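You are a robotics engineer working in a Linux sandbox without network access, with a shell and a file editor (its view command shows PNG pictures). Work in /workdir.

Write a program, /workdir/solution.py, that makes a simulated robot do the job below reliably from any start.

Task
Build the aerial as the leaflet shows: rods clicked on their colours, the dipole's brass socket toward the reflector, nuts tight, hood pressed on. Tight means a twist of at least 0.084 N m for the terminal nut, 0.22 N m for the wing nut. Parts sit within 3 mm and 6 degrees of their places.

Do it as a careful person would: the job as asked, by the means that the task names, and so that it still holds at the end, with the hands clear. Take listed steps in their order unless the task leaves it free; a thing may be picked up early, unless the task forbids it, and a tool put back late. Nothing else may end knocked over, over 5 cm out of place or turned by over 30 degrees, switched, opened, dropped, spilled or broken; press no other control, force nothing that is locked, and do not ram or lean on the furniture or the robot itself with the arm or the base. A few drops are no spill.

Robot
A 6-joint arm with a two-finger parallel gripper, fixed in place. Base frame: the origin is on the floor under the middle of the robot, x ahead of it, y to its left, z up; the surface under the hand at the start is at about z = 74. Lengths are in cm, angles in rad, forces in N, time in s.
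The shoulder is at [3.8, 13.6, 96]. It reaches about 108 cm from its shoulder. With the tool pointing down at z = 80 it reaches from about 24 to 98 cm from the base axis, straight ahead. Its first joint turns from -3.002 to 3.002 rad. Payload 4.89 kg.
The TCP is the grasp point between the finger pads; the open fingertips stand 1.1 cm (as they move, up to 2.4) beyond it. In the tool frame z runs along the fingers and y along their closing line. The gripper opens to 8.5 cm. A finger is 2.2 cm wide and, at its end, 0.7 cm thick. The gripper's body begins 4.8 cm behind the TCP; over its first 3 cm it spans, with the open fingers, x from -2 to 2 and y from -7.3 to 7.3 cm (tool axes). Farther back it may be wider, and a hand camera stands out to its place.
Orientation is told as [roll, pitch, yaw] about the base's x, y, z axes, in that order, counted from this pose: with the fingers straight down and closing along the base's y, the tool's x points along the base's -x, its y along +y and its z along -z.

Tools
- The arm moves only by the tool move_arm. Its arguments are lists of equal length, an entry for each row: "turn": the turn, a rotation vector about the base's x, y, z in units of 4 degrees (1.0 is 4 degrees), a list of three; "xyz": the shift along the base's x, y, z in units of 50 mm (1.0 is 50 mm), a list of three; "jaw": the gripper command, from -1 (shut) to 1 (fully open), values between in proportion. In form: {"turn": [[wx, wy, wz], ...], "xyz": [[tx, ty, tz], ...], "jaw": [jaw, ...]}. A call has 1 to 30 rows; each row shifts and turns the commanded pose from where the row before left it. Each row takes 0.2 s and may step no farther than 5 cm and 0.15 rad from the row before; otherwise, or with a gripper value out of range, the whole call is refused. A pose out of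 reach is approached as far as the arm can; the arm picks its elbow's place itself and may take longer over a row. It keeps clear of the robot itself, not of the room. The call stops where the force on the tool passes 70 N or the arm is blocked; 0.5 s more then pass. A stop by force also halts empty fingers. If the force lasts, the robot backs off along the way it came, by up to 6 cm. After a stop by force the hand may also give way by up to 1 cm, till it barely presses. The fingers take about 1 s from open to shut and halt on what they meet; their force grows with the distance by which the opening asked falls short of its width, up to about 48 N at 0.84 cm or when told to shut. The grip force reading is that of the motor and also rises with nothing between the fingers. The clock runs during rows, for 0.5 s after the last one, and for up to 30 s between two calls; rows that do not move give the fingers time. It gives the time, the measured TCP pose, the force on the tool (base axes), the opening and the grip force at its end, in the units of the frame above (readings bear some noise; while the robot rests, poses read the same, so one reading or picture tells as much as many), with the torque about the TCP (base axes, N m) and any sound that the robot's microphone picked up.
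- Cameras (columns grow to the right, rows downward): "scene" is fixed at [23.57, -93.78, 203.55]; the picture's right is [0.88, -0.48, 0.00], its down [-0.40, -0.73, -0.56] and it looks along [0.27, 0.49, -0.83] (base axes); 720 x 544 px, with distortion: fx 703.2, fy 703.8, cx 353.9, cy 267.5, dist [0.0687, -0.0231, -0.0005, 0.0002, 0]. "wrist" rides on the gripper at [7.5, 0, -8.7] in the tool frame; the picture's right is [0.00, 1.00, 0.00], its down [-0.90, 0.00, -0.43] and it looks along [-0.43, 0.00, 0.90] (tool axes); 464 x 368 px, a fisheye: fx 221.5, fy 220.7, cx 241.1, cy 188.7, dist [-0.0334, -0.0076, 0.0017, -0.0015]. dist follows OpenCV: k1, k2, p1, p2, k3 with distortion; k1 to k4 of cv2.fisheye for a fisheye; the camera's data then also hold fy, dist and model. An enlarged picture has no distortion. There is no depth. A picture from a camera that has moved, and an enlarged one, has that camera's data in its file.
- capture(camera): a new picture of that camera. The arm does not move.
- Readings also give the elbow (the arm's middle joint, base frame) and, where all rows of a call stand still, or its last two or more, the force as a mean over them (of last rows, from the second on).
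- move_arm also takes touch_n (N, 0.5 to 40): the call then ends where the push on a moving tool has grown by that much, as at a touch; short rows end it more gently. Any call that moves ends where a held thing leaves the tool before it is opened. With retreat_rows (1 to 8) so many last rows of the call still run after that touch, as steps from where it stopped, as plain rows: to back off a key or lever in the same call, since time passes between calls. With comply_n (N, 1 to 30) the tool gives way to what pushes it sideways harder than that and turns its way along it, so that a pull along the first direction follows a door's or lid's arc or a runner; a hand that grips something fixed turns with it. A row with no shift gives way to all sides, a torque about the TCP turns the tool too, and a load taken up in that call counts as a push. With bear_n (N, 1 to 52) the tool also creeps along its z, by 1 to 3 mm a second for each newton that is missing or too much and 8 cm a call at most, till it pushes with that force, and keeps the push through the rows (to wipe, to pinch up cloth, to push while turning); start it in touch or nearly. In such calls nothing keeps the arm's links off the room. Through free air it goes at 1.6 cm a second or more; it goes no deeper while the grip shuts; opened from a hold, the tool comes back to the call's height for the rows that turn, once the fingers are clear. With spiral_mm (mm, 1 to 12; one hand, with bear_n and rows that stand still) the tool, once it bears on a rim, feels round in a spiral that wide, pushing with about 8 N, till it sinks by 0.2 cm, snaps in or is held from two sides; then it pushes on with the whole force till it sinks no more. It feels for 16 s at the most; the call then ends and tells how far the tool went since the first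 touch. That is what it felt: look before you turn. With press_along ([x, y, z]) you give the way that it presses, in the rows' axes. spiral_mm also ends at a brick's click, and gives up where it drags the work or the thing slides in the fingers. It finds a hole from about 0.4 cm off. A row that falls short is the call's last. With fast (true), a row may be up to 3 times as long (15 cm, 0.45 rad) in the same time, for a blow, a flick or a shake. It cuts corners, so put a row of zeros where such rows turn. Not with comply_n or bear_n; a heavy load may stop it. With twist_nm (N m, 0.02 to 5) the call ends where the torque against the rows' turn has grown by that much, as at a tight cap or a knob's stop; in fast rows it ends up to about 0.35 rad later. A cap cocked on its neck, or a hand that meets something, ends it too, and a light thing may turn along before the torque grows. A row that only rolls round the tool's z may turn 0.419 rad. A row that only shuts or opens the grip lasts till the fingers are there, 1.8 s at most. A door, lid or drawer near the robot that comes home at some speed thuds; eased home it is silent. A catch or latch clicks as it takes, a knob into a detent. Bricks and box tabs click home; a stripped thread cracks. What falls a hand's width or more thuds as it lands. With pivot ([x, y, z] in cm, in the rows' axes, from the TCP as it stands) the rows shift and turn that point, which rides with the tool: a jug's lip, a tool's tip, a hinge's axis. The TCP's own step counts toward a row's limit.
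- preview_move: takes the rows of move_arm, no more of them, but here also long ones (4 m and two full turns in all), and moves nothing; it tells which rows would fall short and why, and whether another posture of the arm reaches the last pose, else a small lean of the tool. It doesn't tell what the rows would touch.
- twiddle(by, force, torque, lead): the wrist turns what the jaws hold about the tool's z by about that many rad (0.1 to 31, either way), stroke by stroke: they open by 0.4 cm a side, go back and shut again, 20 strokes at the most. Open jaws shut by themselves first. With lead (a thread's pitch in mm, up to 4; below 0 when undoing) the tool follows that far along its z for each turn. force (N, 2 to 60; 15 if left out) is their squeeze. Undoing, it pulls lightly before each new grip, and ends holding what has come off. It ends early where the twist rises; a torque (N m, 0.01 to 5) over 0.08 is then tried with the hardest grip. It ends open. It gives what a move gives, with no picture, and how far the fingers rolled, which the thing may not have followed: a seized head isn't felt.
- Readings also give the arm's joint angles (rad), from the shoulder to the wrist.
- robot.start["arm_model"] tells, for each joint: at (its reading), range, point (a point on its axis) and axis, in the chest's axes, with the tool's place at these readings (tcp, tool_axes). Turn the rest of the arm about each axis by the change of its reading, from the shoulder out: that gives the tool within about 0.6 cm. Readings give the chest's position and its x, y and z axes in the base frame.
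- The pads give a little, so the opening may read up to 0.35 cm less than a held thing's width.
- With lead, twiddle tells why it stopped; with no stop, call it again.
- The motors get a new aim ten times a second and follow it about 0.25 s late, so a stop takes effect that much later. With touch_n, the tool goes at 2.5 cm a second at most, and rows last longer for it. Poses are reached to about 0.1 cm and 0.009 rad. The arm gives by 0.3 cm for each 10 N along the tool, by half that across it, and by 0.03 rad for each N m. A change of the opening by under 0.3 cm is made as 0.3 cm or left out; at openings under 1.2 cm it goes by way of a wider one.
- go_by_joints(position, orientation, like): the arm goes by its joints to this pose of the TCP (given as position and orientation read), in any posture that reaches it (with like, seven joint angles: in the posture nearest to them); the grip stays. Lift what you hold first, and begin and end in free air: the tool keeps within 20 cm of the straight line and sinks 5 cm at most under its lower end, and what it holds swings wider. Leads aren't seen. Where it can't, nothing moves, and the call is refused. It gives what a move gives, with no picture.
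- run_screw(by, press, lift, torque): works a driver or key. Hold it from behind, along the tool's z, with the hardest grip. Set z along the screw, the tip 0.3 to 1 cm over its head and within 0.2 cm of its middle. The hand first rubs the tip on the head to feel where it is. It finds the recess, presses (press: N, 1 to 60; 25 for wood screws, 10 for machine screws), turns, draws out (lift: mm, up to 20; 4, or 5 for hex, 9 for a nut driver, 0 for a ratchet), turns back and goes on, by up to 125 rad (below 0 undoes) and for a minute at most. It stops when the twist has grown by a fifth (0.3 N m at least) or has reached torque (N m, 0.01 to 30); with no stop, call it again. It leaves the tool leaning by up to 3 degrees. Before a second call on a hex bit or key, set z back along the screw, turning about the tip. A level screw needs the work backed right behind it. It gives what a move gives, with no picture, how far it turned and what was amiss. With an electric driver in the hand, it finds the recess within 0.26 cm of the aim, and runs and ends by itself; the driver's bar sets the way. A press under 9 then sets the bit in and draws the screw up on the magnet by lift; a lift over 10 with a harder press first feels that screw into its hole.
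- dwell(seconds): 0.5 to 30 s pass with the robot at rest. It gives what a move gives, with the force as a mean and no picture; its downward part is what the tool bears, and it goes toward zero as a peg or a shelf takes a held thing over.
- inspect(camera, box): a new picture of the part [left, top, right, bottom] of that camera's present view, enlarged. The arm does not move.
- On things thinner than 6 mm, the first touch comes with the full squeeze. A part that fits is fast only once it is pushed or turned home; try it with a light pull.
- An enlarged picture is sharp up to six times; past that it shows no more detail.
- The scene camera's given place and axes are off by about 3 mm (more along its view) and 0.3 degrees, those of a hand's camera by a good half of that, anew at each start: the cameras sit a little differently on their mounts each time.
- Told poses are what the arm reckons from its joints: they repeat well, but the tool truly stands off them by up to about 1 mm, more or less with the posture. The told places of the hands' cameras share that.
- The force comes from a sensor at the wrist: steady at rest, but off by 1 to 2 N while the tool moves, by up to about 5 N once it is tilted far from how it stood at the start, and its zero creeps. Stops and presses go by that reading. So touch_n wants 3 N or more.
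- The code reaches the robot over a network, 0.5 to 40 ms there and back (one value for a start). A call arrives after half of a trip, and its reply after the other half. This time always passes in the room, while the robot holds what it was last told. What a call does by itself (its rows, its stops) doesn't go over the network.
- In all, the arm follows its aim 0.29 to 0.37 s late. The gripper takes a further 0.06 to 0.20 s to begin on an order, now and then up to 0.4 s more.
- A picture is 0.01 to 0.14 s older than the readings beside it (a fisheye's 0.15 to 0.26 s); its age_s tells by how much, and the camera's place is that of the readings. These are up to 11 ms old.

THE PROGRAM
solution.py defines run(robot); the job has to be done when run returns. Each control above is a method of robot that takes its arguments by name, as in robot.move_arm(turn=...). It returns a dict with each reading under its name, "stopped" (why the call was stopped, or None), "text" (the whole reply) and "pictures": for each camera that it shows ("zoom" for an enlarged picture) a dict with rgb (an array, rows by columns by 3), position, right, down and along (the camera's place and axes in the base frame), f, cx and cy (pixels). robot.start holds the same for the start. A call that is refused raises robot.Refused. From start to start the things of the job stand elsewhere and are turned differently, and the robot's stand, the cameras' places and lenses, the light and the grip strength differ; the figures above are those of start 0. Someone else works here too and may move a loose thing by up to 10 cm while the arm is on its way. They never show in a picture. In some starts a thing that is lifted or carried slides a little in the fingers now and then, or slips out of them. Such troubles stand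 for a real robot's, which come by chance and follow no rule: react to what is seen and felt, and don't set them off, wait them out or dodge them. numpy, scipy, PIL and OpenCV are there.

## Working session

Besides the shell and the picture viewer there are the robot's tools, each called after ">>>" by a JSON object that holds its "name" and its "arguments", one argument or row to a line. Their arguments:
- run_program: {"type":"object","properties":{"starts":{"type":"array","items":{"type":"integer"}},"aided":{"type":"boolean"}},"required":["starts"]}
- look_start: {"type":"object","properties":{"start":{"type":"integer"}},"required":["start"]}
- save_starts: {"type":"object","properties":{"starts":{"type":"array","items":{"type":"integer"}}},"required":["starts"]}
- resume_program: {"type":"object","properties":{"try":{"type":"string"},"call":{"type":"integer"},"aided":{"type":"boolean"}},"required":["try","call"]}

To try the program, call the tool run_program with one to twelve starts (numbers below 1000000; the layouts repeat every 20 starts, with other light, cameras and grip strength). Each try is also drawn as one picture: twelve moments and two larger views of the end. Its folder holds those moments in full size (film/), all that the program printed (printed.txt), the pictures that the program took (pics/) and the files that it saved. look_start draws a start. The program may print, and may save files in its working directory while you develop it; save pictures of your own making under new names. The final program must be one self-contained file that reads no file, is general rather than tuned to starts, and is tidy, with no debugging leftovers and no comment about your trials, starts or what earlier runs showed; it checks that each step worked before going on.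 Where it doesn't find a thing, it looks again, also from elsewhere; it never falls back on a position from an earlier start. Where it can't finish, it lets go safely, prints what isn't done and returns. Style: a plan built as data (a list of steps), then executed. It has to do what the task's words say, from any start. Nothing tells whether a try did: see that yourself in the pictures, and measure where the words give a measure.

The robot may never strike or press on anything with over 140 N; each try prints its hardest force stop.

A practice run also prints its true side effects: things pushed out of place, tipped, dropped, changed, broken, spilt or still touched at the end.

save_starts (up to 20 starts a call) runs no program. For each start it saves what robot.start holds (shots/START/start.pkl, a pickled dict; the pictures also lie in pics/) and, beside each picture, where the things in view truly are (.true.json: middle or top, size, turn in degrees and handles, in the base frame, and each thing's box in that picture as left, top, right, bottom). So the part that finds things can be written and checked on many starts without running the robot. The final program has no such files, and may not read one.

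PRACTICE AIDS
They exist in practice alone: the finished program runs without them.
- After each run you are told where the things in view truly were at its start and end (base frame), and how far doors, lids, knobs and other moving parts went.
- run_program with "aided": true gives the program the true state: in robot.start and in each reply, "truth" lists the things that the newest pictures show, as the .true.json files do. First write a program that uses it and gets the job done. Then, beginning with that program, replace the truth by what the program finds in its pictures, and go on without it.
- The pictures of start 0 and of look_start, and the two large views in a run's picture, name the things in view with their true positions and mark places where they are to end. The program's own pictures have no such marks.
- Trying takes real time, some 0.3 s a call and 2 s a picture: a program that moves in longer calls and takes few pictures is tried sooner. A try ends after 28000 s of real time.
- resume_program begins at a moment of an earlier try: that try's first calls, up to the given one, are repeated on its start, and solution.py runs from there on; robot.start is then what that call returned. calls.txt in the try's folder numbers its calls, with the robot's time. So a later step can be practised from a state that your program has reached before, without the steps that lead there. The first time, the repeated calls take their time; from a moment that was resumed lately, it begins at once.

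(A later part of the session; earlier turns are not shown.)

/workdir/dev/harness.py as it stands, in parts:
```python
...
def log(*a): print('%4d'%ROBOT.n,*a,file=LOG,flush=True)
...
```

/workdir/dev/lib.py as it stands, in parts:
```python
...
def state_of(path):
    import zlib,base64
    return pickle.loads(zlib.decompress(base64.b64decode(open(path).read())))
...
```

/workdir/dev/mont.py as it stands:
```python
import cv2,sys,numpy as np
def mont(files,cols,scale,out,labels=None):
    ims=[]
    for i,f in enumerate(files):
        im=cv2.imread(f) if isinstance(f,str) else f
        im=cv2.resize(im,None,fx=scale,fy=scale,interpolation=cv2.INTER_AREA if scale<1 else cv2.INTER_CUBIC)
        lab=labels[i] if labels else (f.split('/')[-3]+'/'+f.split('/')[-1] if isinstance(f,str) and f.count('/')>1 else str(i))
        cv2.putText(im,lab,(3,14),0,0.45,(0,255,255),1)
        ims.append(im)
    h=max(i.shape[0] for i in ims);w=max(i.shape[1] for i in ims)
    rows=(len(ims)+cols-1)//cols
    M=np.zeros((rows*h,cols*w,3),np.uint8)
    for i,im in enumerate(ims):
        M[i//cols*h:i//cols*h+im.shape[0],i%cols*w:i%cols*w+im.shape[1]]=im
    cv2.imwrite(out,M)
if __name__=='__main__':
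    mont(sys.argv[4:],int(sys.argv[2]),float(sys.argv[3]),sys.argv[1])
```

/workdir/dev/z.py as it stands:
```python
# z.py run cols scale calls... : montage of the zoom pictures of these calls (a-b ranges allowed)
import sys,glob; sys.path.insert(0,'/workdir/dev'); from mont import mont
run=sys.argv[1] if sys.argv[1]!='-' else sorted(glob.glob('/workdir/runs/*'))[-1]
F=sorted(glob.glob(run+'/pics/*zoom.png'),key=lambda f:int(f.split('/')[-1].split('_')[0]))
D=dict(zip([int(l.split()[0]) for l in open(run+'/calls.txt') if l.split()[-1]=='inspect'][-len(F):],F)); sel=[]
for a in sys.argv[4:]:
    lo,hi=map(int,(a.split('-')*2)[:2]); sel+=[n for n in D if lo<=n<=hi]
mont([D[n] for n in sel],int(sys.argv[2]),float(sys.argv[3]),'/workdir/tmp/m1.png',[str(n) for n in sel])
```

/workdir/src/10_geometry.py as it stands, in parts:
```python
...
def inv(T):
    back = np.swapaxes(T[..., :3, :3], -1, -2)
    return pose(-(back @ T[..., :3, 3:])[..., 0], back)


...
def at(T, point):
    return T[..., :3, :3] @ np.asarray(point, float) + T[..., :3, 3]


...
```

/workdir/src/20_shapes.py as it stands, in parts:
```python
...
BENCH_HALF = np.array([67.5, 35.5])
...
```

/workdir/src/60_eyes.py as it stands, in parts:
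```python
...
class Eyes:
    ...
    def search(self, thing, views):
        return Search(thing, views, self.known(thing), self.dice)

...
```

```bash
cd /workdir; grep -n "yellow" runs/104_start130/log.txt | head -12 | cut -c1-180; sed -n '/ 8[01][0-9] /,/ 860 /p' runs/104_start130/log.txt | cut -c1-170 | head -20; grep -E "^ *8(1|2)[0-9] " runs/104_start130/calls.txt; sed -n 244,271p src/40_motion.py
```

```text
11: 109 study yellow rod True [64.7 1.0 75.0] tilt 89 lift 0.00 
12: 109 pick yellow rod w2.52 lean 39/50 hold [0.95 0.00 2.31] out [0.0 -0.0 3.0] to [48.8 47.0 75.2] tilt 0
14: 117   in_hand yellow rod near [-0.09 0.03 -0.00][0.0 0.0 -0.0] 0.37 far [-0.02 0.04 -0.13][0.0 0.3 -0.0] 0.36 
182: 808 === done True make_room yellow rod t 1206.6 cpu 85
183: 817 study yellow rod True [48.8 47.0 75.5] tilt 0 lift 0.00 
184: 817 pick yellow rod w2.00 lean 0/0 hold [-0.00 -0.00 2.52] out [0.0 0.0 3.0] to [56.4 -17.5 80.0] tilt 0
187: 825 SETBACK the yellow rod slipped out of the fingers op [1.99, 1.99, 1.04, 1.04]
188: 846 identify missing ['yellow rod']
189: 866 identify missing ['yellow rod']
190: 887 identify missing ['yellow rod']
191: 907 identify missing ['yellow rod']
192: 928 identify missing ['yellow rod']
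 802     move_arm {'touch_n': 3} 13 p [56.37 -11.99 84.35] F [0.6 -0.3 -0.2] M [0.04 0.07 0.02] op 0.0 stopped in row 7: touch 
 807     move_arm {} 2 p [56.36 -12.02 84.23] F [-6.6 1.4 23.1] M [0.06 0.26 0.03] op 0.0  heard: snap
 808 === done True click_on orange rod t 1206.6 cpu 85
 808 === done True make_room yellow rod t 1206.6 cpu 85
 817 study yellow rod True [48.8 47.0 75.5] tilt 0 lift 0.00 
 817 pick yellow rod w2.00 lean 0/0 hold [-0.00 -0.00 2.52] out [0.0 0.0 3.0] to [56.4 -17.5 80.0] tilt 0
 823   gripped 1.99
 824     move_arm {} 27 p [51.68 43.32 94.06] F [0.4 0.0 -0.6] M [0.04 0.05 0.03] op 1.04 stopped in row 6: the held thing left the tool heard: thud, thud
 825 SETBACK the yellow rod slipped out of the fingers op [1.99, 1.99, 1.04, 1.04]
 846 identify missing ['yellow rod']
 866 identify missing ['yellow rod']
 887 identify missing ['yellow rod']
 907 identify missing ['yellow rod']
 928 identify missing ['yellow rod']
 948 identify missing ['yellow rod']
 948 SETBACK the yellow rod is not to be found op [8.51, None, 8.51, None]
 969 identify missing ['yellow rod']
 989 identify missing ['yellow rod']
1010 identify missing ['yellow rod']
1030 identify missing ['yellow rod']
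810 1212.3 s inspect
811 1212.4 s inspect
812 1214.1 s move_arm
813 1214.1 s inspect
814 1214.1 s inspect
815 1215.8 s move_arm
816 1215.8 s inspect
817 1215.9 s inspect
818 1219.1 s move_arm
819 1222.4 s move_arm
820 1222.4 s inspect
821 1224.9 s move_arm
822 1226.8 s move_arm
823 1227.9 s move_arm
824 1229.7 s move_arm
825 1230.7 s dwell
826 1232.4 s move_arm
827 1233.9 s move_arm
828 1233.9 s inspect
829 1236.4 s move_arm
    def raised(self, T, height, opening, load):
        """T lifted till hand and load are that high above the bench, and drawn in or out where the reach ends."""
        balls = hand_balls(opening)
        lowest = (carry(T, balls[:, :3])[:, 2] - balls[:, 3]).min()
        if load:
            lowest = min(lowest, carry(T @ load.hold, load.thing.shape.hull)[:, 2].min())
        inward = unit((self.linkage.base - T[:3, 3]) * [1, 1, 0])
        tries = shifted(T, max(BENCH_Z + height - lowest, 0) * Z + np.array([0, 2, -2, 4, -4, 7, -7, 11, 16, 22])[:, None] * inward)
        return tries[np.argmax(np.minimum(self.arm_gap(tries), 2.1))]

    def roomier(self, T, opening, load):
        """The pose with most room that a short, straight and rising step from T leads to."""
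        slopes = [0 * Z, *0.6 * ring(1, 9, 6), *2.5 * ring(1, 9, 12)]
        ends = shifted(T, np.array([0 * Z] + [length * unit(Z + d) for length in (5, 11) for d in slopes]))
        gaps = [self.gap(line(T, end, 1.0, 1), opening, load) for end in ends]
        return ends[np.argmax([4 * min(way.min(), gaps[0][0]) + way[-1] for way in gaps])]

    def route(self, A, B, opening, load=None, margin=2.0):
        """A free path from A to B, as low and direct as may be; None if there is none."""
        for height, *shares in [(0,), (5,), (11,), (16,), *itertools.product((16, 5, 26), (0, 0.5, 1), (1, 0))]:
            a, b = (self.raised(T, height, opening, load) for T in (A, B))
            legs = [line(A, a, 4.2, 1)] if gap(A, a)[0] > 0.01 else []
            legs += [self.linkage.detour(a, b, *shares) if shares else self.linkage.sweep(a, b)]
            legs += [line(b, B, 4.2, 1)] if gap(b, B)[0] > 0.01 else []
            path = np.concatenate([A[None]] + legs)
            if self.passable(path, opening, load, margin):
                return path[1:]
        return None
```

```bash
cd /workdir && timeout 100 python3 dev/z.py runs/104_start130 4 0.68 808-846
```

```text
(no output)
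```

View /workdir/tmp/m1.png

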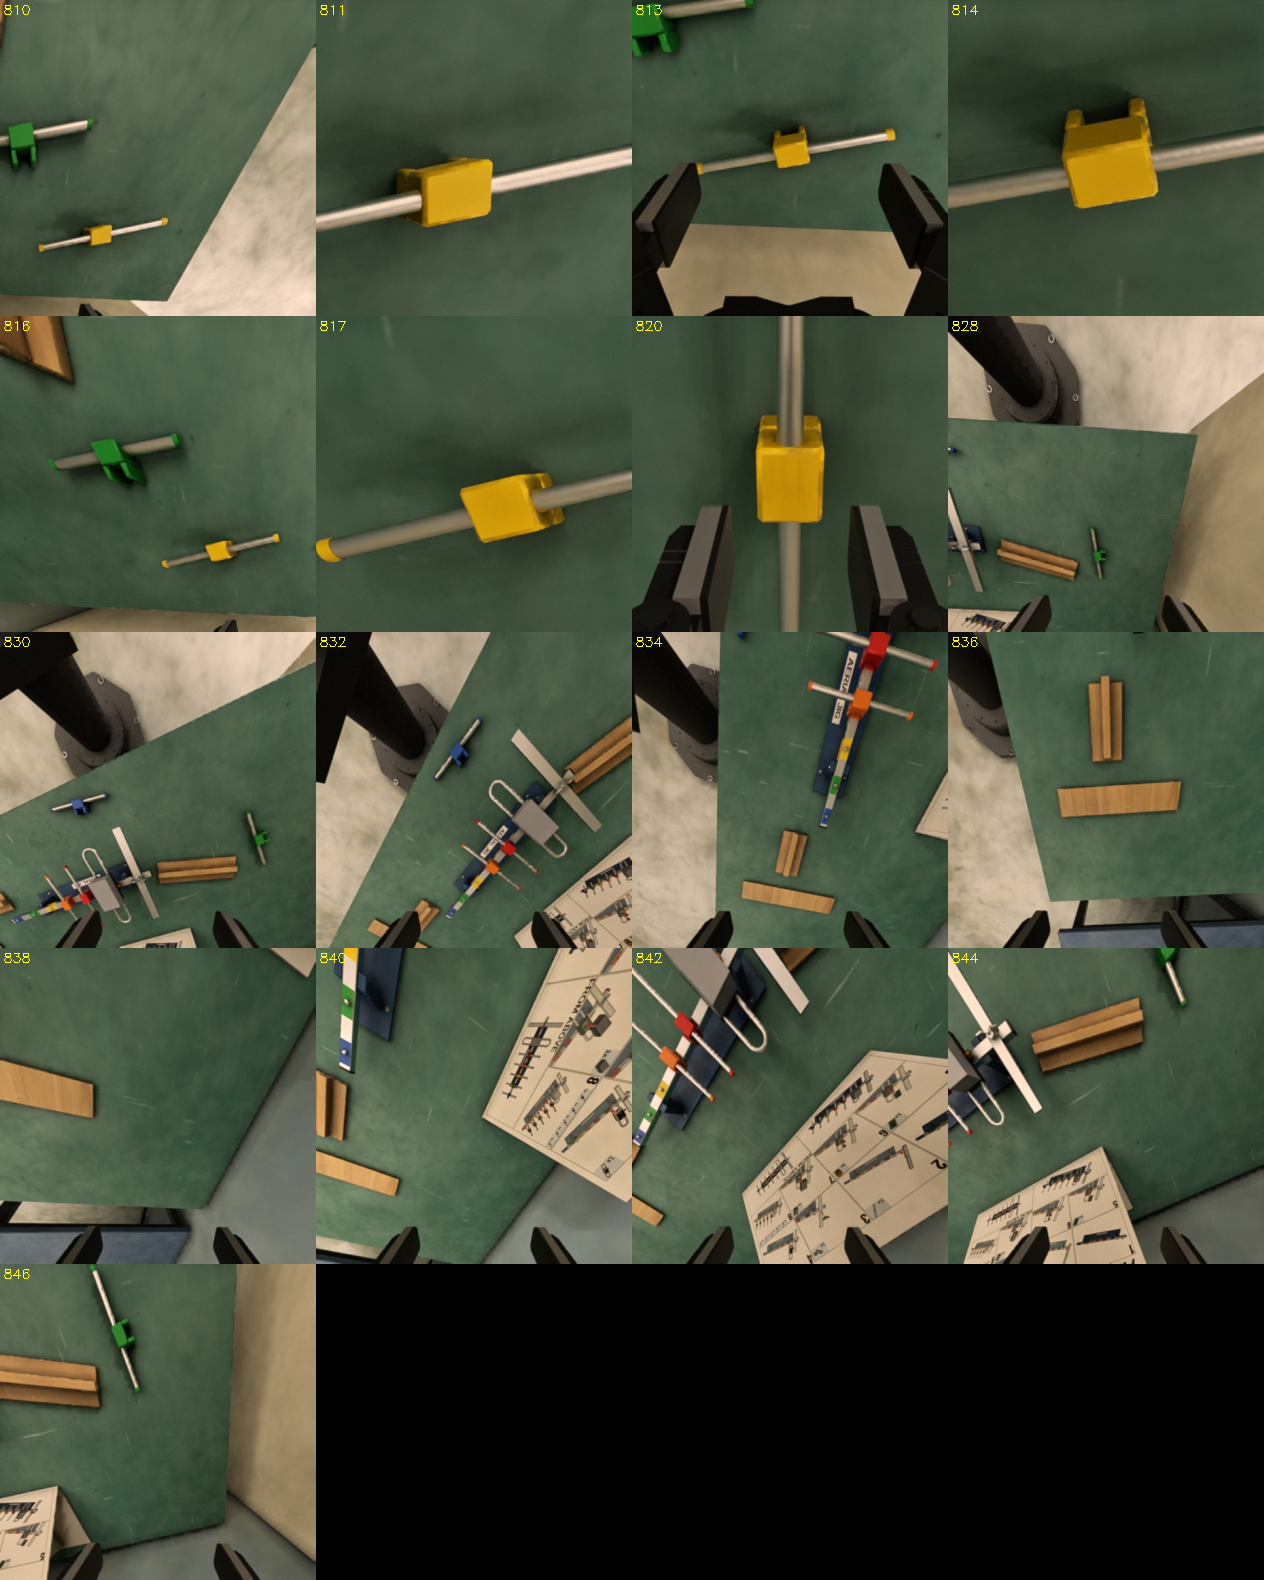

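```bash
cd /workdir && cat > dev/t101.py <<'E'
# scatter of parts that slipped
exec(open('/workdir/dev/lib.py').read())
import re
np.set_printoptions(precision=0,suppress=True,linewidth=200)
rows=[]
for f in sorted(glob.glob('runs/*/log.txt')):
    run=os.path.dirname(f)
    if int(run[5:8])<56 or not os.path.exists(run+'/state_00.txt'): continue
    L=open(f).read().split('\n'); B=state_of(run+'/state_00.txt')['bench']
    inl=lambda p:(BENCH_HALF-np.abs(at(inv(B),p)[:2])).min()
    for i,l in enumerate(L):
        m=re.search(r'SETBACK the (.*) slipped out',l)
        if not m: continue
        prev=[x for x in L[max(i-3,0):i] if 'left the tool' in x]
        if not prev: continue
        p=np.array(re.search(r' p \[(.*?)\]',prev[-1]).group(1).split(),float); forced=any('DROPPING' in x for x in L[max(i-3,0):i])
        nxt=[x for x in L[i:] if 'study %s '%m.group(1) in x and '[' in x]
        q=np.array(re.search(r'\[(.*?)\]',nxt[0]).group(1).split(),float) if nxt else None
        rows.append((m.group(1).split()[-1] if m.group(1)!='wing nut' else 'wing',p[2]-74,inl(p),np.nan if q is None else np.linalg.norm((q-p)[:2]),forced,run[5:]))
print(len(rows),'natural',sum(not r[4] for r in rows))
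for kind in sorted({r[0] for r in rows}):
    for lo,hi in((0,11),(11,17),(17,40)):
        d=sorted(r[3] for r in rows if r[0]==kind and lo<=r[1]<hi and r[3]==r[3]); lost=[(r[5],round(r[2])) for r in rows if r[0]==kind and lo<=r[1]<hi and r[3]!=r[3]]
        if d or lost: print(kind,(lo,hi),len(d),np.array(d),'lost',lost)
print('inland at natural slips',np.sort([r[2] for r in rows if not r[4]]))
print('heights',np.sort([r[1] for r in rows if not r[4]]))
E
timeout 300 python3 dev/t101.py
```

```text
58 natural 58
balun (0, 11) 2 [4. 6.] lost []
dipole (0, 11) 3 [1. 2. 3.] lost []
dipole (11, 17) 1 [13.] lost []
hood (0, 11) 1 [2.] lost []
hood (17, 40) 1 [9.] lost []
nut (0, 11) 8 [ 0.  2.  3.  4.  7.  9. 14. 61.] lost []
nut (11, 17) 8 [ 1.  2.  3.  7. 12. 20. 20. 21.] lost []
reflector (0, 11) 2 [2. 3.] lost []
reflector (11, 17) 2 [5. 8.] lost []
rod (0, 11) 11 [1. 1. 1. 2. 3. 3. 4. 4. 5. 5. 5.] lost [('069_start1002', 9)]
rod (11, 17) 5 [0. 2. 4. 6. 6.] lost [('068_start1000', 33), ('069_start1002', 26)]
rod (17, 40) 3 [ 1.  8. 11.] lost [('104_start130', 14)]
wing (0, 11) 3 [ 0.  9. 12.] lost [('062_start1003', 24), ('062_start1005', 24), ('068_start1000', 31)]
wing (11, 17) 1 [14.] lost []
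inland at natural slips [ 7.  7.  7.  7.  8.  9.  9. 10. 10. 10. 11. 11. 11. 11. 11. 11. 12. 13. 13. 13. 13. 14. 14. 14. 14. 15. 16. 16. 17. 17. 17. 18. 19. 19. 20. 20. 22. 24. 24. 24. 26. 26. 27. 27. 27. 27. 28. 29. 30.
 31. 31. 31. 32. 33. 33. 35. 35. 35.]
heights [ 3.  4.  4.  4.  4.  4.  4.  6.  6.  6.  6.  6.  6.  6.  6.  6.  6.  6.  7.  7.  7.  7.  7.  7.  7.  8.  8.  8.  8.  8.  9. 10. 10. 10. 14. 14. 14. 14. 14. 14. 14. 14. 14. 14. 14. 14. 14. 14. 14.
 14. 15. 16. 16. 19. 20. 20. 20. 26.]
```

```bash
cd /workdir && sed -n 38,73p src/40_motion.py; sed -n 154,168p src/40_motion.py; sed -n 78,92p src/10_geometry.py; sed -n '/ 181 /,/ 230 /p' runs/104_start176/log.txt | cut -c1-160 | head -20; grep -n "wing nut" runs/104_start315/log.txt | grep -v stroke | cut -c1-150 | head -24
```

```text
        return q, np.minimum(slack, (r - 8) / 24), np.stack(places, -2)

    def sweep(self, A, B):
        """Poses from A to B that swing round the base, with the last joint going the way that its range allows."""
        ends = np.array([A, B])
        q = self.solve(ends)[0]
        d = ends[:, :3, 3] - self.base
        keys = np.c_[np.arctan2(d[:, 1], d[:, 0]), np.hypot(d[:, 0], d[:, 1]), d[:, 2],
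                     q[:, 0], q[:, 1] + q[:, 2] - q[:, 3], q[:, 4:]]
        change = np.abs(keys[1] - keys[0])
        n = int(np.ceil(max(np.linalg.norm(change[:3] * [keys[:, 1].max(), 1, 1]) / 4.2,
                            np.linalg.norm([keys[1, 3] - keys[0, 3] - keys[1, 6] + keys[0, 6], *change[4:6]]) / 0.125, 1)))
        azimuth, radius, height, q1, dip, q5, q6 = np.linspace(keys[0], keys[1], n + 1).T[..., None]
        axes = rot(q1 * Z) @ rot(dip * Y) @ rot((np.pi / 2 - q5) * X) @ TOOL_DOWN @ rot(q6 * Z)
        path = pose(self.base + np.c_[radius * np.cos(azimuth), radius * np.sin(azimuth), height], axes)
        path[-1] = B
        return path[1:]

    def posed(self, q):
        """The tool poses at these rows of joint angles."""
        q1, q2, bend, q4, q5, q6 = q.T[..., None]
        link = rot(q1 * Z) @ rot((q2 + bend - q4) * Y)
        limbs = (self.upper * rot(q2 * Y) + self.fore * rot((q2 + bend) * Y)) @ Z + self.offsets[2] * Y
        centres = self.base + (rot(q1 * Z) @ limbs[..., None])[..., 0] + self.wrist * link[..., 0]
        return pose(centres, link @ rot((np.pi / 2 - q5) * X) @ TOOL_DOWN @ rot(q6 * Z)) @ pose(self.hand * Z)

    def detour(self, A, B, arm_share, hand_share):
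        """Poses from A to B by the joints, with the arm drawn in and the hand let down on the way by these shares."""
        ends = self.solve(np.array([A, B]))[0]
        q1, q2, bend, q4, q5, q6 = ends.T
        dip = (1 - hand_share) * (q2 + bend - q4)
        q2, bend, q5 = q2 + arm_share * (0.1 - q2), bend + arm_share * (1.4 - bend), q5 + hand_share * (np.pi / 2 - q5)
        stops = [ends[0], *np.c_[q1, q2, bend, q2 + bend - dip, q5, q6], ends[1]]
        counts = np.linalg.norm(np.diff(stops, axis=0) * [25, 25, 18, 9, 9, 9], axis=1).astype(int) + 2
        return self.posed(np.concatenate([np.linspace(a, b, n)[1:] for a, b, n in zip(stops, stops[1:], counts)]))

class Room:
    """The things on the bench, the room that they leave for the arm, and the tool poses at which it has been stuck."""

    FAR = 3.0

    def __init__(self, linkage, things):
        self.linkage, self.things = linkage, things
        self.bench, self.shunned = Thing("bench"), []

    def others(self, *skip):
        return [t for t in self.things.values() if t.pose is not None and t not in skip]

    def inland(self, points):
        """How far inside the bench's outline points lie."""
        return (BENCH_HALF - np.abs(carry(inv(self.bench.pose), points)[..., :2])).min(-1)


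def stride(A, B):
    """About how far the hand moves between poses, its turn included."""
    return np.linalg.norm((A - B)[..., :3, :] * [12, 12, 12, 1], axis=(-2, -1))


def line(A, B, step, swing):
    """Evenly spaced poses after A, up to B."""
    distance, angle = gap(A, B)
    n = int(max(1, np.ceil(distance / step - 1e-6), np.ceil(angle / swing - 1e-6)))
    share = np.arange(1, n + 1)[:, None] / n
    return pose(A[:3, 3] + share * (B[:3, 3] - A[:3, 3]), rot(share * rotvec(B[:3, :3] @ A[:3, :3].T)) @ A[:3, :3])


 181   gripped 2.56
 183   in_hand reflector near [-0.04 -0.01 -0.00][-0.0 0.0 0.0] 0.34 far [-0.08 -0.01 -0.10][0.0 -0.9 -0.0] 0.54 
 185     move_arm {'touch_n': 5} 12 p [64.63 -36.30 80.91] F [0.8 0.7 -0.4] M [-0.05 0.12 -0.07] op 2.56 stopped in row 5: touch 
 187     move_arm {'bear_n': 8, 'spiral_mm': 4, 'press_along': [0, 0, -1]} 10 p [64.43 -36.24 78.82] F [-7.0 7.1 11.9] M [-0.17 0.36 -0.66] op 2.56  the tool we
 189     move_arm {'touch_n': 5} 1 p [64.53 -36.32 78.89] F [-0.5 3.4 0.4] M [-0.13 0.22 -0.17] op 2.56 stopped in row 1: touch 
 190   brought reflector [-0.07 -0.01 -0.17]
 201 study reflector True [62.6 -37.4 79.8] tilt 0 lift 4.76 
 201 SETBACK the reflector does not stay in its seat op [None, 8.53, None, None]
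 210 study reflector True [63.0 -37.9 79.9] tilt 0 lift 4.86 
 210 pick reflector w1.80 lean 0/0 hold [2.52 0.00 2.33] out [-0.0 0.0 3.0] to [63.1 -37.8 80.0] tilt 0
 216   gripped 1.81
 218   in_hand reflector near [0.02 0.09 0.00][0.0 -0.0 -0.0] 0.54 far [0.02 0.09 0.02][0.0 -0.3 -0.0] 0.56 
 220     move_arm {'touch_n': 5} 12 p [64.82 -39.57 82.21] F [0.1 0.0 0.6] M [0.01 0.02 0.01] op 1.81 stopped in row 12: touch 
 221   brought reflector [-0.07 0.02 0.12]
 224 === done True lay_on reflector t 317.0 cpu 48
 233 study wing nut True [6.6 -64.4 74.7] tilt 89 lift 0.00 
 233 pick wing nut w3.70 lean 34/26 hold [-0.31 -0.00 2.13] out [-0.0 0.0 3.0] to [25.5 -50.5 74.3] tilt 28
 239   gripped 3.72
 241   in_hand wing nut near [0.13 0.01 0.00][0.0 -0.0 -0.0] 0.60 far [0.05 0.03 0.11][0.0 -1.3 -0.0] 0.57 
 243     move_arm {'touch_n': 3} 8 p [25.64 -49.68 76.80] F [0.5 0.0 0.3] M [0.00 0.03 0.00] op 3.72 stopped in row 8: touch 
2:  60 study wing nut True [43.3 -54.5 74.7] tilt 90 lift 0.00 
23: 153 study wing nut True [43.3 -54.5 74.7] tilt 90 lift 0.01 
31: 191 study wing nut True [49.9 -53.9 74.7] tilt 89 lift -0.01 
32: 191 pick wing nut w1.66 lean 16/18 hold [-0.06 0.00 2.33] out [-0.0 0.0 3.0] to [42.0 -63.8 74.9] tilt 108
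33: 198 SETBACK the fingers did not close on the wing nut as they should op [2.64, 0.79, 2.64, 2.64]
34: 207 study wing nut True [50.1 -53.5 74.7] tilt 90 lift -0.00 
35: 207 pick wing nut w1.66 lean 16/18 hold [-0.12 -0.00 2.33] out [-0.0 0.0 3.0] to [43.3 -60.4 74.9] tilt 108
36: 214 SETBACK the fingers did not close on the wing nut as they should op [2.68, 0.79, 2.68, 2.68]
37: 223 study wing nut True [50.3 -52.6 74.6] tilt 120 lift -0.00 
45: 259 study wing nut True [46.3 -56.0 74.7] tilt 90 lift -0.01 
46: 259 pick wing nut w1.66 lean 16/18 hold [0.18 0.00 2.33] out [0.0 0.0 3.0] to [33.3 -39.4 74.9] tilt 108
47: 266 SETBACK the fingers did not close on the wing nut as they should op [2.68, 0.79, 2.68, 2.68]
48: 275 study wing nut True [47.1 -55.7 74.6] tilt 120 lift -0.00 
49: 275 pick wing nut w3.70 lean 50/41 hold [-0.43 -0.00 2.25] out [0.0 -0.0 3.0] to [45.6 -57.6 74.3] tilt 28
51: 283   in_hand wing nut near [0.06 0.01 0.00][-0.0 -0.0 0.0] 0.63 far [0.05 0.01 0.01][0.0 -0.6 -0.0] 0.63 
53: 296 study wing nut True [45.6 -57.5 74.8] tilt 0 lift -0.00 
54: 296 pick wing nut w3.70 lean 0/0 hold [-0.00 -0.00 2.10] out [-0.0 -0.0 3.0] to [51.1 7.8 80.8] tilt 0
55: 299   still_there wing nut False
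56: 299 SETBACK the wing nut has moved op [None, 4.73, 4.73, None]
57: 308 study wing nut False [38.9 -58.6 74.8] tilt 0 lift 0.00 
58: 317 study wing nut True [38.9 -58.7 74.8] tilt 0 lift 0.00 
59: 317 pick wing nut w3.70 lean 0/0 hold [0.00 0.00 2.10] out [-0.0 0.0 3.0] to [51.1 7.8 80.8] tilt 0
61: 325   in_hand wing nut near [0.09 0.08 0.00][-0.0 -0.0 0.0] 0.49 far [-0.02 0.08 0.15][-0.0 0.4 0.0] 0.60 
63: 328   brought wing nut [-0.04 0.00 0.60]
```

```bash
cd /workdir && for f in runs/0[5-9]*/log.txt runs/10*/log.txt; do grep -A2 "pick wing nut w1.66" $f | grep -E "gripped|did not close|met something" | sed "s|^|${f:5:14} |" | cut -c1-90; done; sed -n 24,45p runs/104_start315/log.txt | cut -c1-160; timeout 100 python3 dev/z.py runs/104_start315 4 0.68 183-224
```

```text
052_start105/l  270   gripped 1.73
052_start105/l  292   gripped 1.73
052_start105/l  323   gripped 1.73
052_start105/l  354   gripped 1.73
054_start108/l  184 SETBACK the fingers did not close on the wing nut as they should op [2
059_start110/l  288 SETBACK the fingers did not close on the wing nut as they should op [2
065_start1008/  181 SETBACK the fingers did not close on the wing nut as they should op [2
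066_start1012/  222 SETBACK the fingers did not close on the wing nut as they should op [2
066_start1015/  179 SETBACK the fingers did not close on the wing nut as they should op [2
068_start1001/  201   gripped 1.71
069_start1002/  290 SETBACK the fingers did not close on the wing nut as they should op [2
069_start1002/  306 SETBACK the fingers did not close on the wing nut as they should op [2
078_start1029/  341 SETBACK the fingers did not close on the wing nut as they should op [2
079_start1035/  208 SETBACK the fingers did not close on the wing nut as they should op [2
079_start1035/  223   gripped 1.73
092_start1068/  200 SETBACK the fingers did not close on the wing nut as they should op [2
094_start200/l  310 SETBACK the fingers did not close on the wing nut as they should op [2
094_start200/l  326 SETBACK the fingers did not close on the wing nut as they should op [2
094_start200/l  342 SETBACK the fingers did not close on the wing nut as they should op [2
094_start200/l  358 SETBACK the fingers did not close on the wing nut as they should op [2
094_start200/l  374 SETBACK the fingers did not close on the wing nut as they should op [2
094_start202/l  315   gripped 1.73
096_start200/l  317 SETBACK the fingers did not close on the wing nut as they should op [2
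097_start205/l  185 SETBACK the fingers did not close on the wing nut as they should op [2
097_start205/l  200   gripped 1.72
104_start315/l  198 SETBACK the fingers did not close on the wing nut as they should op [2
104_start315/l  214 SETBACK the fingers did not close on the wing nut as they should op [2
104_start315/l  266 SETBACK the fingers did not close on the wing nut as they should op [2
 162 study red rod True [32.5 20.2 75.5] tilt 179 lift 0.00 
 162 pick red rod w0.60 lean 0/0 hold [5.74 0.00 1.14] out [-0.3 0.1 1.1] to [32.5 20.2 75.8] tilt 179
 169   gripped 0.79
 171   in_hand red rod near [0.10 0.09 0.00][-0.0 -0.1 -0.0] 0.46 far [0.16 0.15 -0.14][0.0 -0.3 0.0] 0.55 
 173     move_arm {'touch_n': 4} 23 p [40.45 -43.05 80.70] F [-0.7 1.1 -0.7] M [-0.11 -0.08 -0.11] op 0.79  
 174     move_arm {'touch_n': 4} 25 p [47.96 -43.08 80.67] F [-1.0 0.7 -0.6] M [-0.06 -0.11 -0.10] op 0.79  
 180     move_arm {'touch_n': 3} 21 p [62.07 -39.60 76.71] F [0.0 0.0 0.4] M [-0.03 -0.02 0.00] op 0.79 stopped in row 18: touch 
 191 study wing nut True [49.9 -53.9 74.7] tilt 89 lift -0.01 
 191 pick wing nut w1.66 lean 16/18 hold [-0.06 0.00 2.33] out [-0.0 0.0 3.0] to [42.0 -63.8 74.9] tilt 108
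 198 SETBACK the fingers did not close on the wing nut as they should op [2.64, 0.79, 2.64, 2.64]
 207 study wing nut True [50.1 -53.5 74.7] tilt 90 lift -0.00 
 207 pick wing nut w1.66 lean 16/18 hold [-0.12 -0.00 2.33] out [-0.0 0.0 3.0] to [43.3 -60.4 74.9] tilt 108
 214 SETBACK the fingers did not close on the wing nut as they should op [2.68, 0.79, 2.68, 2.68]
 223 study wing nut True [50.3 -52.6 74.6] tilt 120 lift -0.00 
 232 study red rod True [63.5 -33.9 75.5] tilt 179 lift -0.00 
 232 pick red rod w0.60 lean 4/4 hold [5.64 0.00 0.60] out [0.0 0.0 3.0] to [63.5 -33.9 75.8] tilt 179
 238   gripped 0.79
 240   in_hand red rod near [0.08 0.03 0.00][-0.0 -0.1 -0.0] 0.54 far [0.08 0.03 0.01][-0.0 -0.5 -0.0] 0.58 
 242     move_arm {'touch_n': 4} 23 p [60.32 -60.41 80.92] F [0.0 -0.7 -0.1] M [0.08 -0.01 0.05] op 0.79  
 243     move_arm {'touch_n': 4} 22 p [55.71 -64.79 80.90] F [-0.2 -0.4 -0.3] M [0.03 -0.03 0.03] op 0.79  
 248     move_arm {'touch_n': 3} 21 p [48.23 -68.49 76.49] F [0.3 0.0 0.9] M [0.01 0.02 0.02] op 0.79 stopped in row 17: touch 
 259 study wing nut True [46.3 -56.0 74.7] tilt 90 lift -0.01 
```

View /workdir/tmp/m1.png

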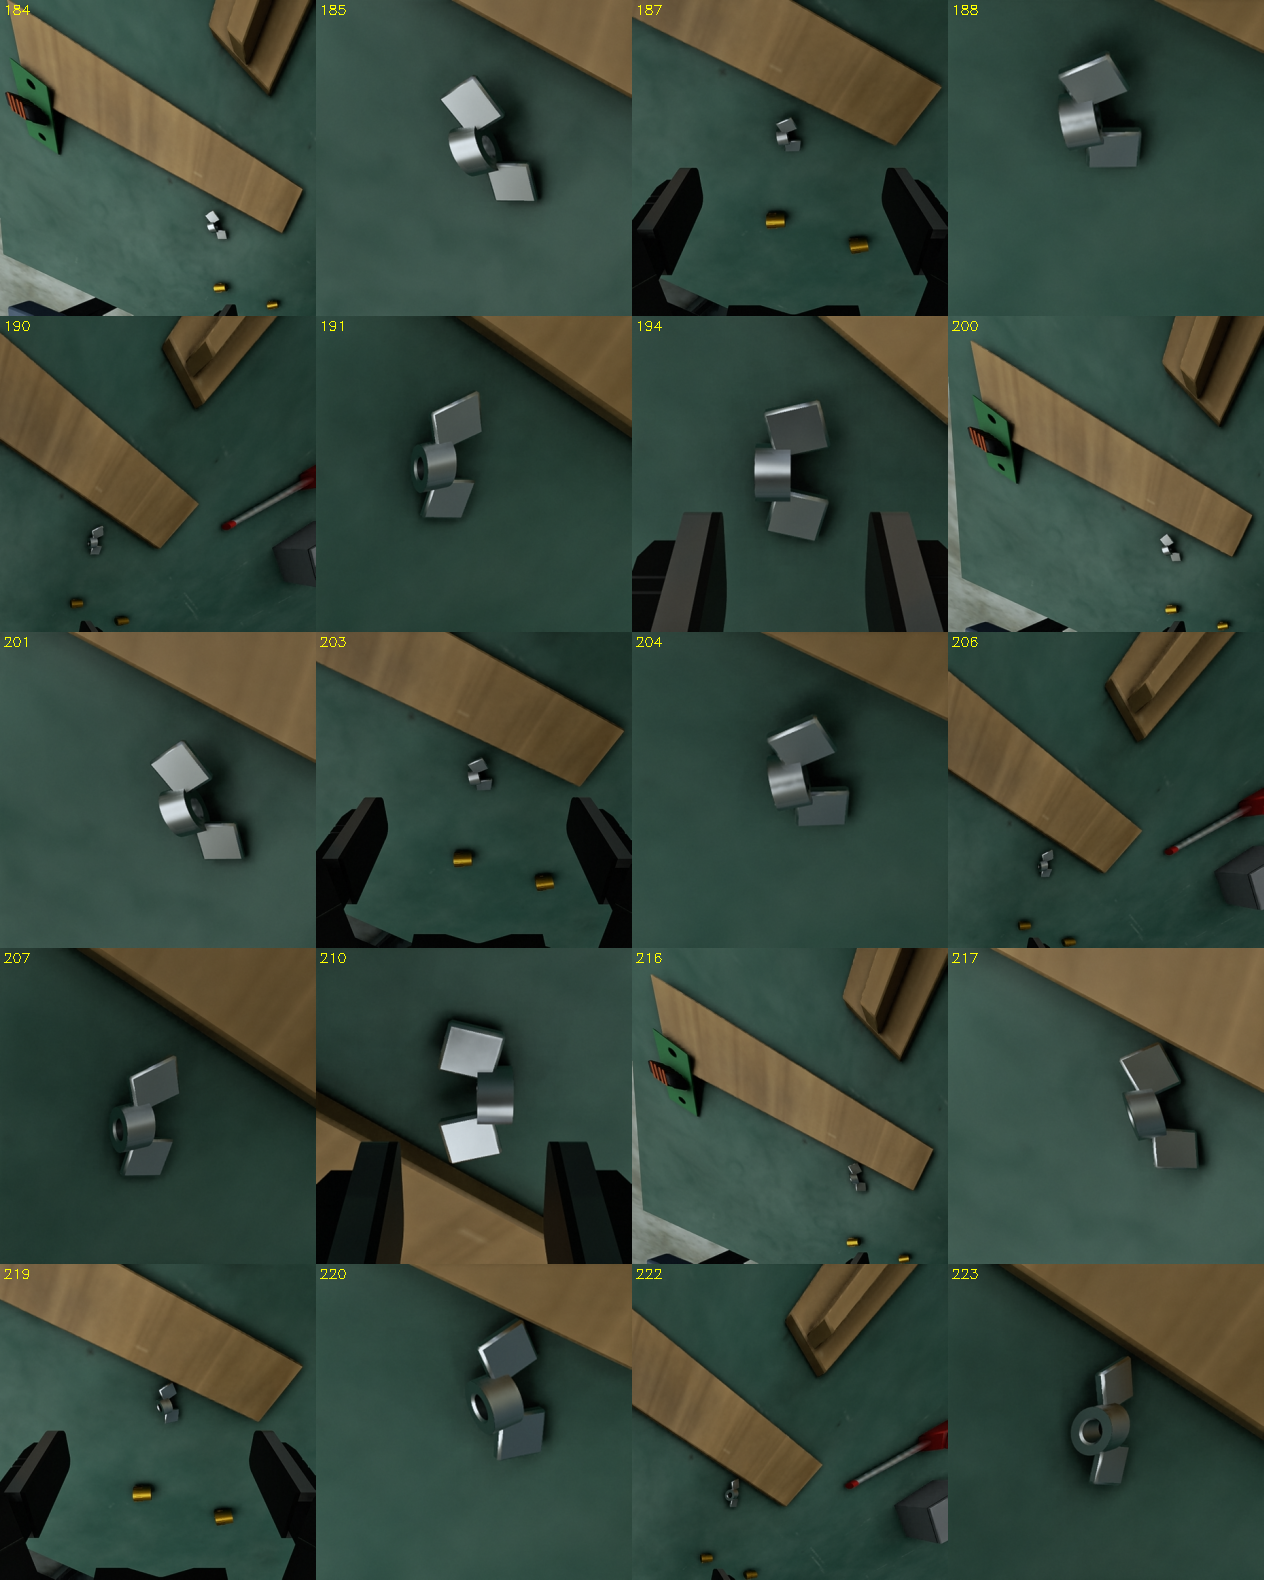

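```bash
cd /workdir; ls src; wc -l src/*.py; cat dev/final.sh; cat dev/mk.sh; diff -rq src tmp/src_ctx17; cat dev/ed.py
```

```text
10_geometry.py
20_shapes.py
30_arm.py
40_motion.py
50_pictures.py
55_fitting.py
60_eyes.py
65_planning.py
70_handling.py
80_building.py
90_plan.py
    96 src/10_geometry.py
   226 src/20_shapes.py
   138 src/30_arm.py
   271 src/40_motion.py
   172 src/50_pictures.py
   284 src/55_fitting.py
   339 src/60_eyes.py
   414 src/65_planning.py
   155 src/70_handling.py
   195 src/80_building.py
    39 src/90_plan.py
  2329 total
#!/bin/bash
# builds the clean solution.py, with two blank lines between the sections
cd /workdir; python3 - <<'P'
import glob
open('solution.py','w').write('\n\n\n'.join(open(f).read().strip('\n') for f in sorted(glob.glob('src/*.py')))+'\n')
P
python3 -m py_compile solution.py; wc -l solution.py; awk '{ if (length($0)>m) m=length($0) } END { print "longest line", m }' solution.py; md5sum solution.py
#!/bin/bash
# mk.sh script.py [state file]: builds a development solution.py; prints the call to resume from
cd /workdir; cat src/*.py dev/harness.py $1 > solution.py
if [ -n "$2" ]; then echo "STATE='$(cat $2)'" >> solution.py; python3 -c "
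import pickle,zlib,base64;print('resume at call',pickle.loads(zlib.decompress(base64.b64decode(open('$2').read())))['n'])"; else echo "STATE=None" >> solution.py; fi
python3 -m py_compile solution.py
import glob
def sub(old,new,count=1):
    hits=[f for f in sorted(glob.glob('/workdir/src/*.py')) if old in open(f).read()]
    assert len(hits)==1,(hits,old)
    s=open(hits[0]).read(); assert s.count(old)==count,(s.count(old),old)
    open(hits[0],'w').write(s.replace(old,new))
def between(start,end,new):
    hits=[f for f in sorted(glob.glob('/workdir/src/*.py')) if start in open(f).read()]
    assert len(hits)==1,(hits,start)
    s=open(hits[0]).read(); i=s.index(start); j=len(s) if end is None else s.index(end,i+1)
    open(hits[0],'w').write(s[:i]+new+s[j:])
```

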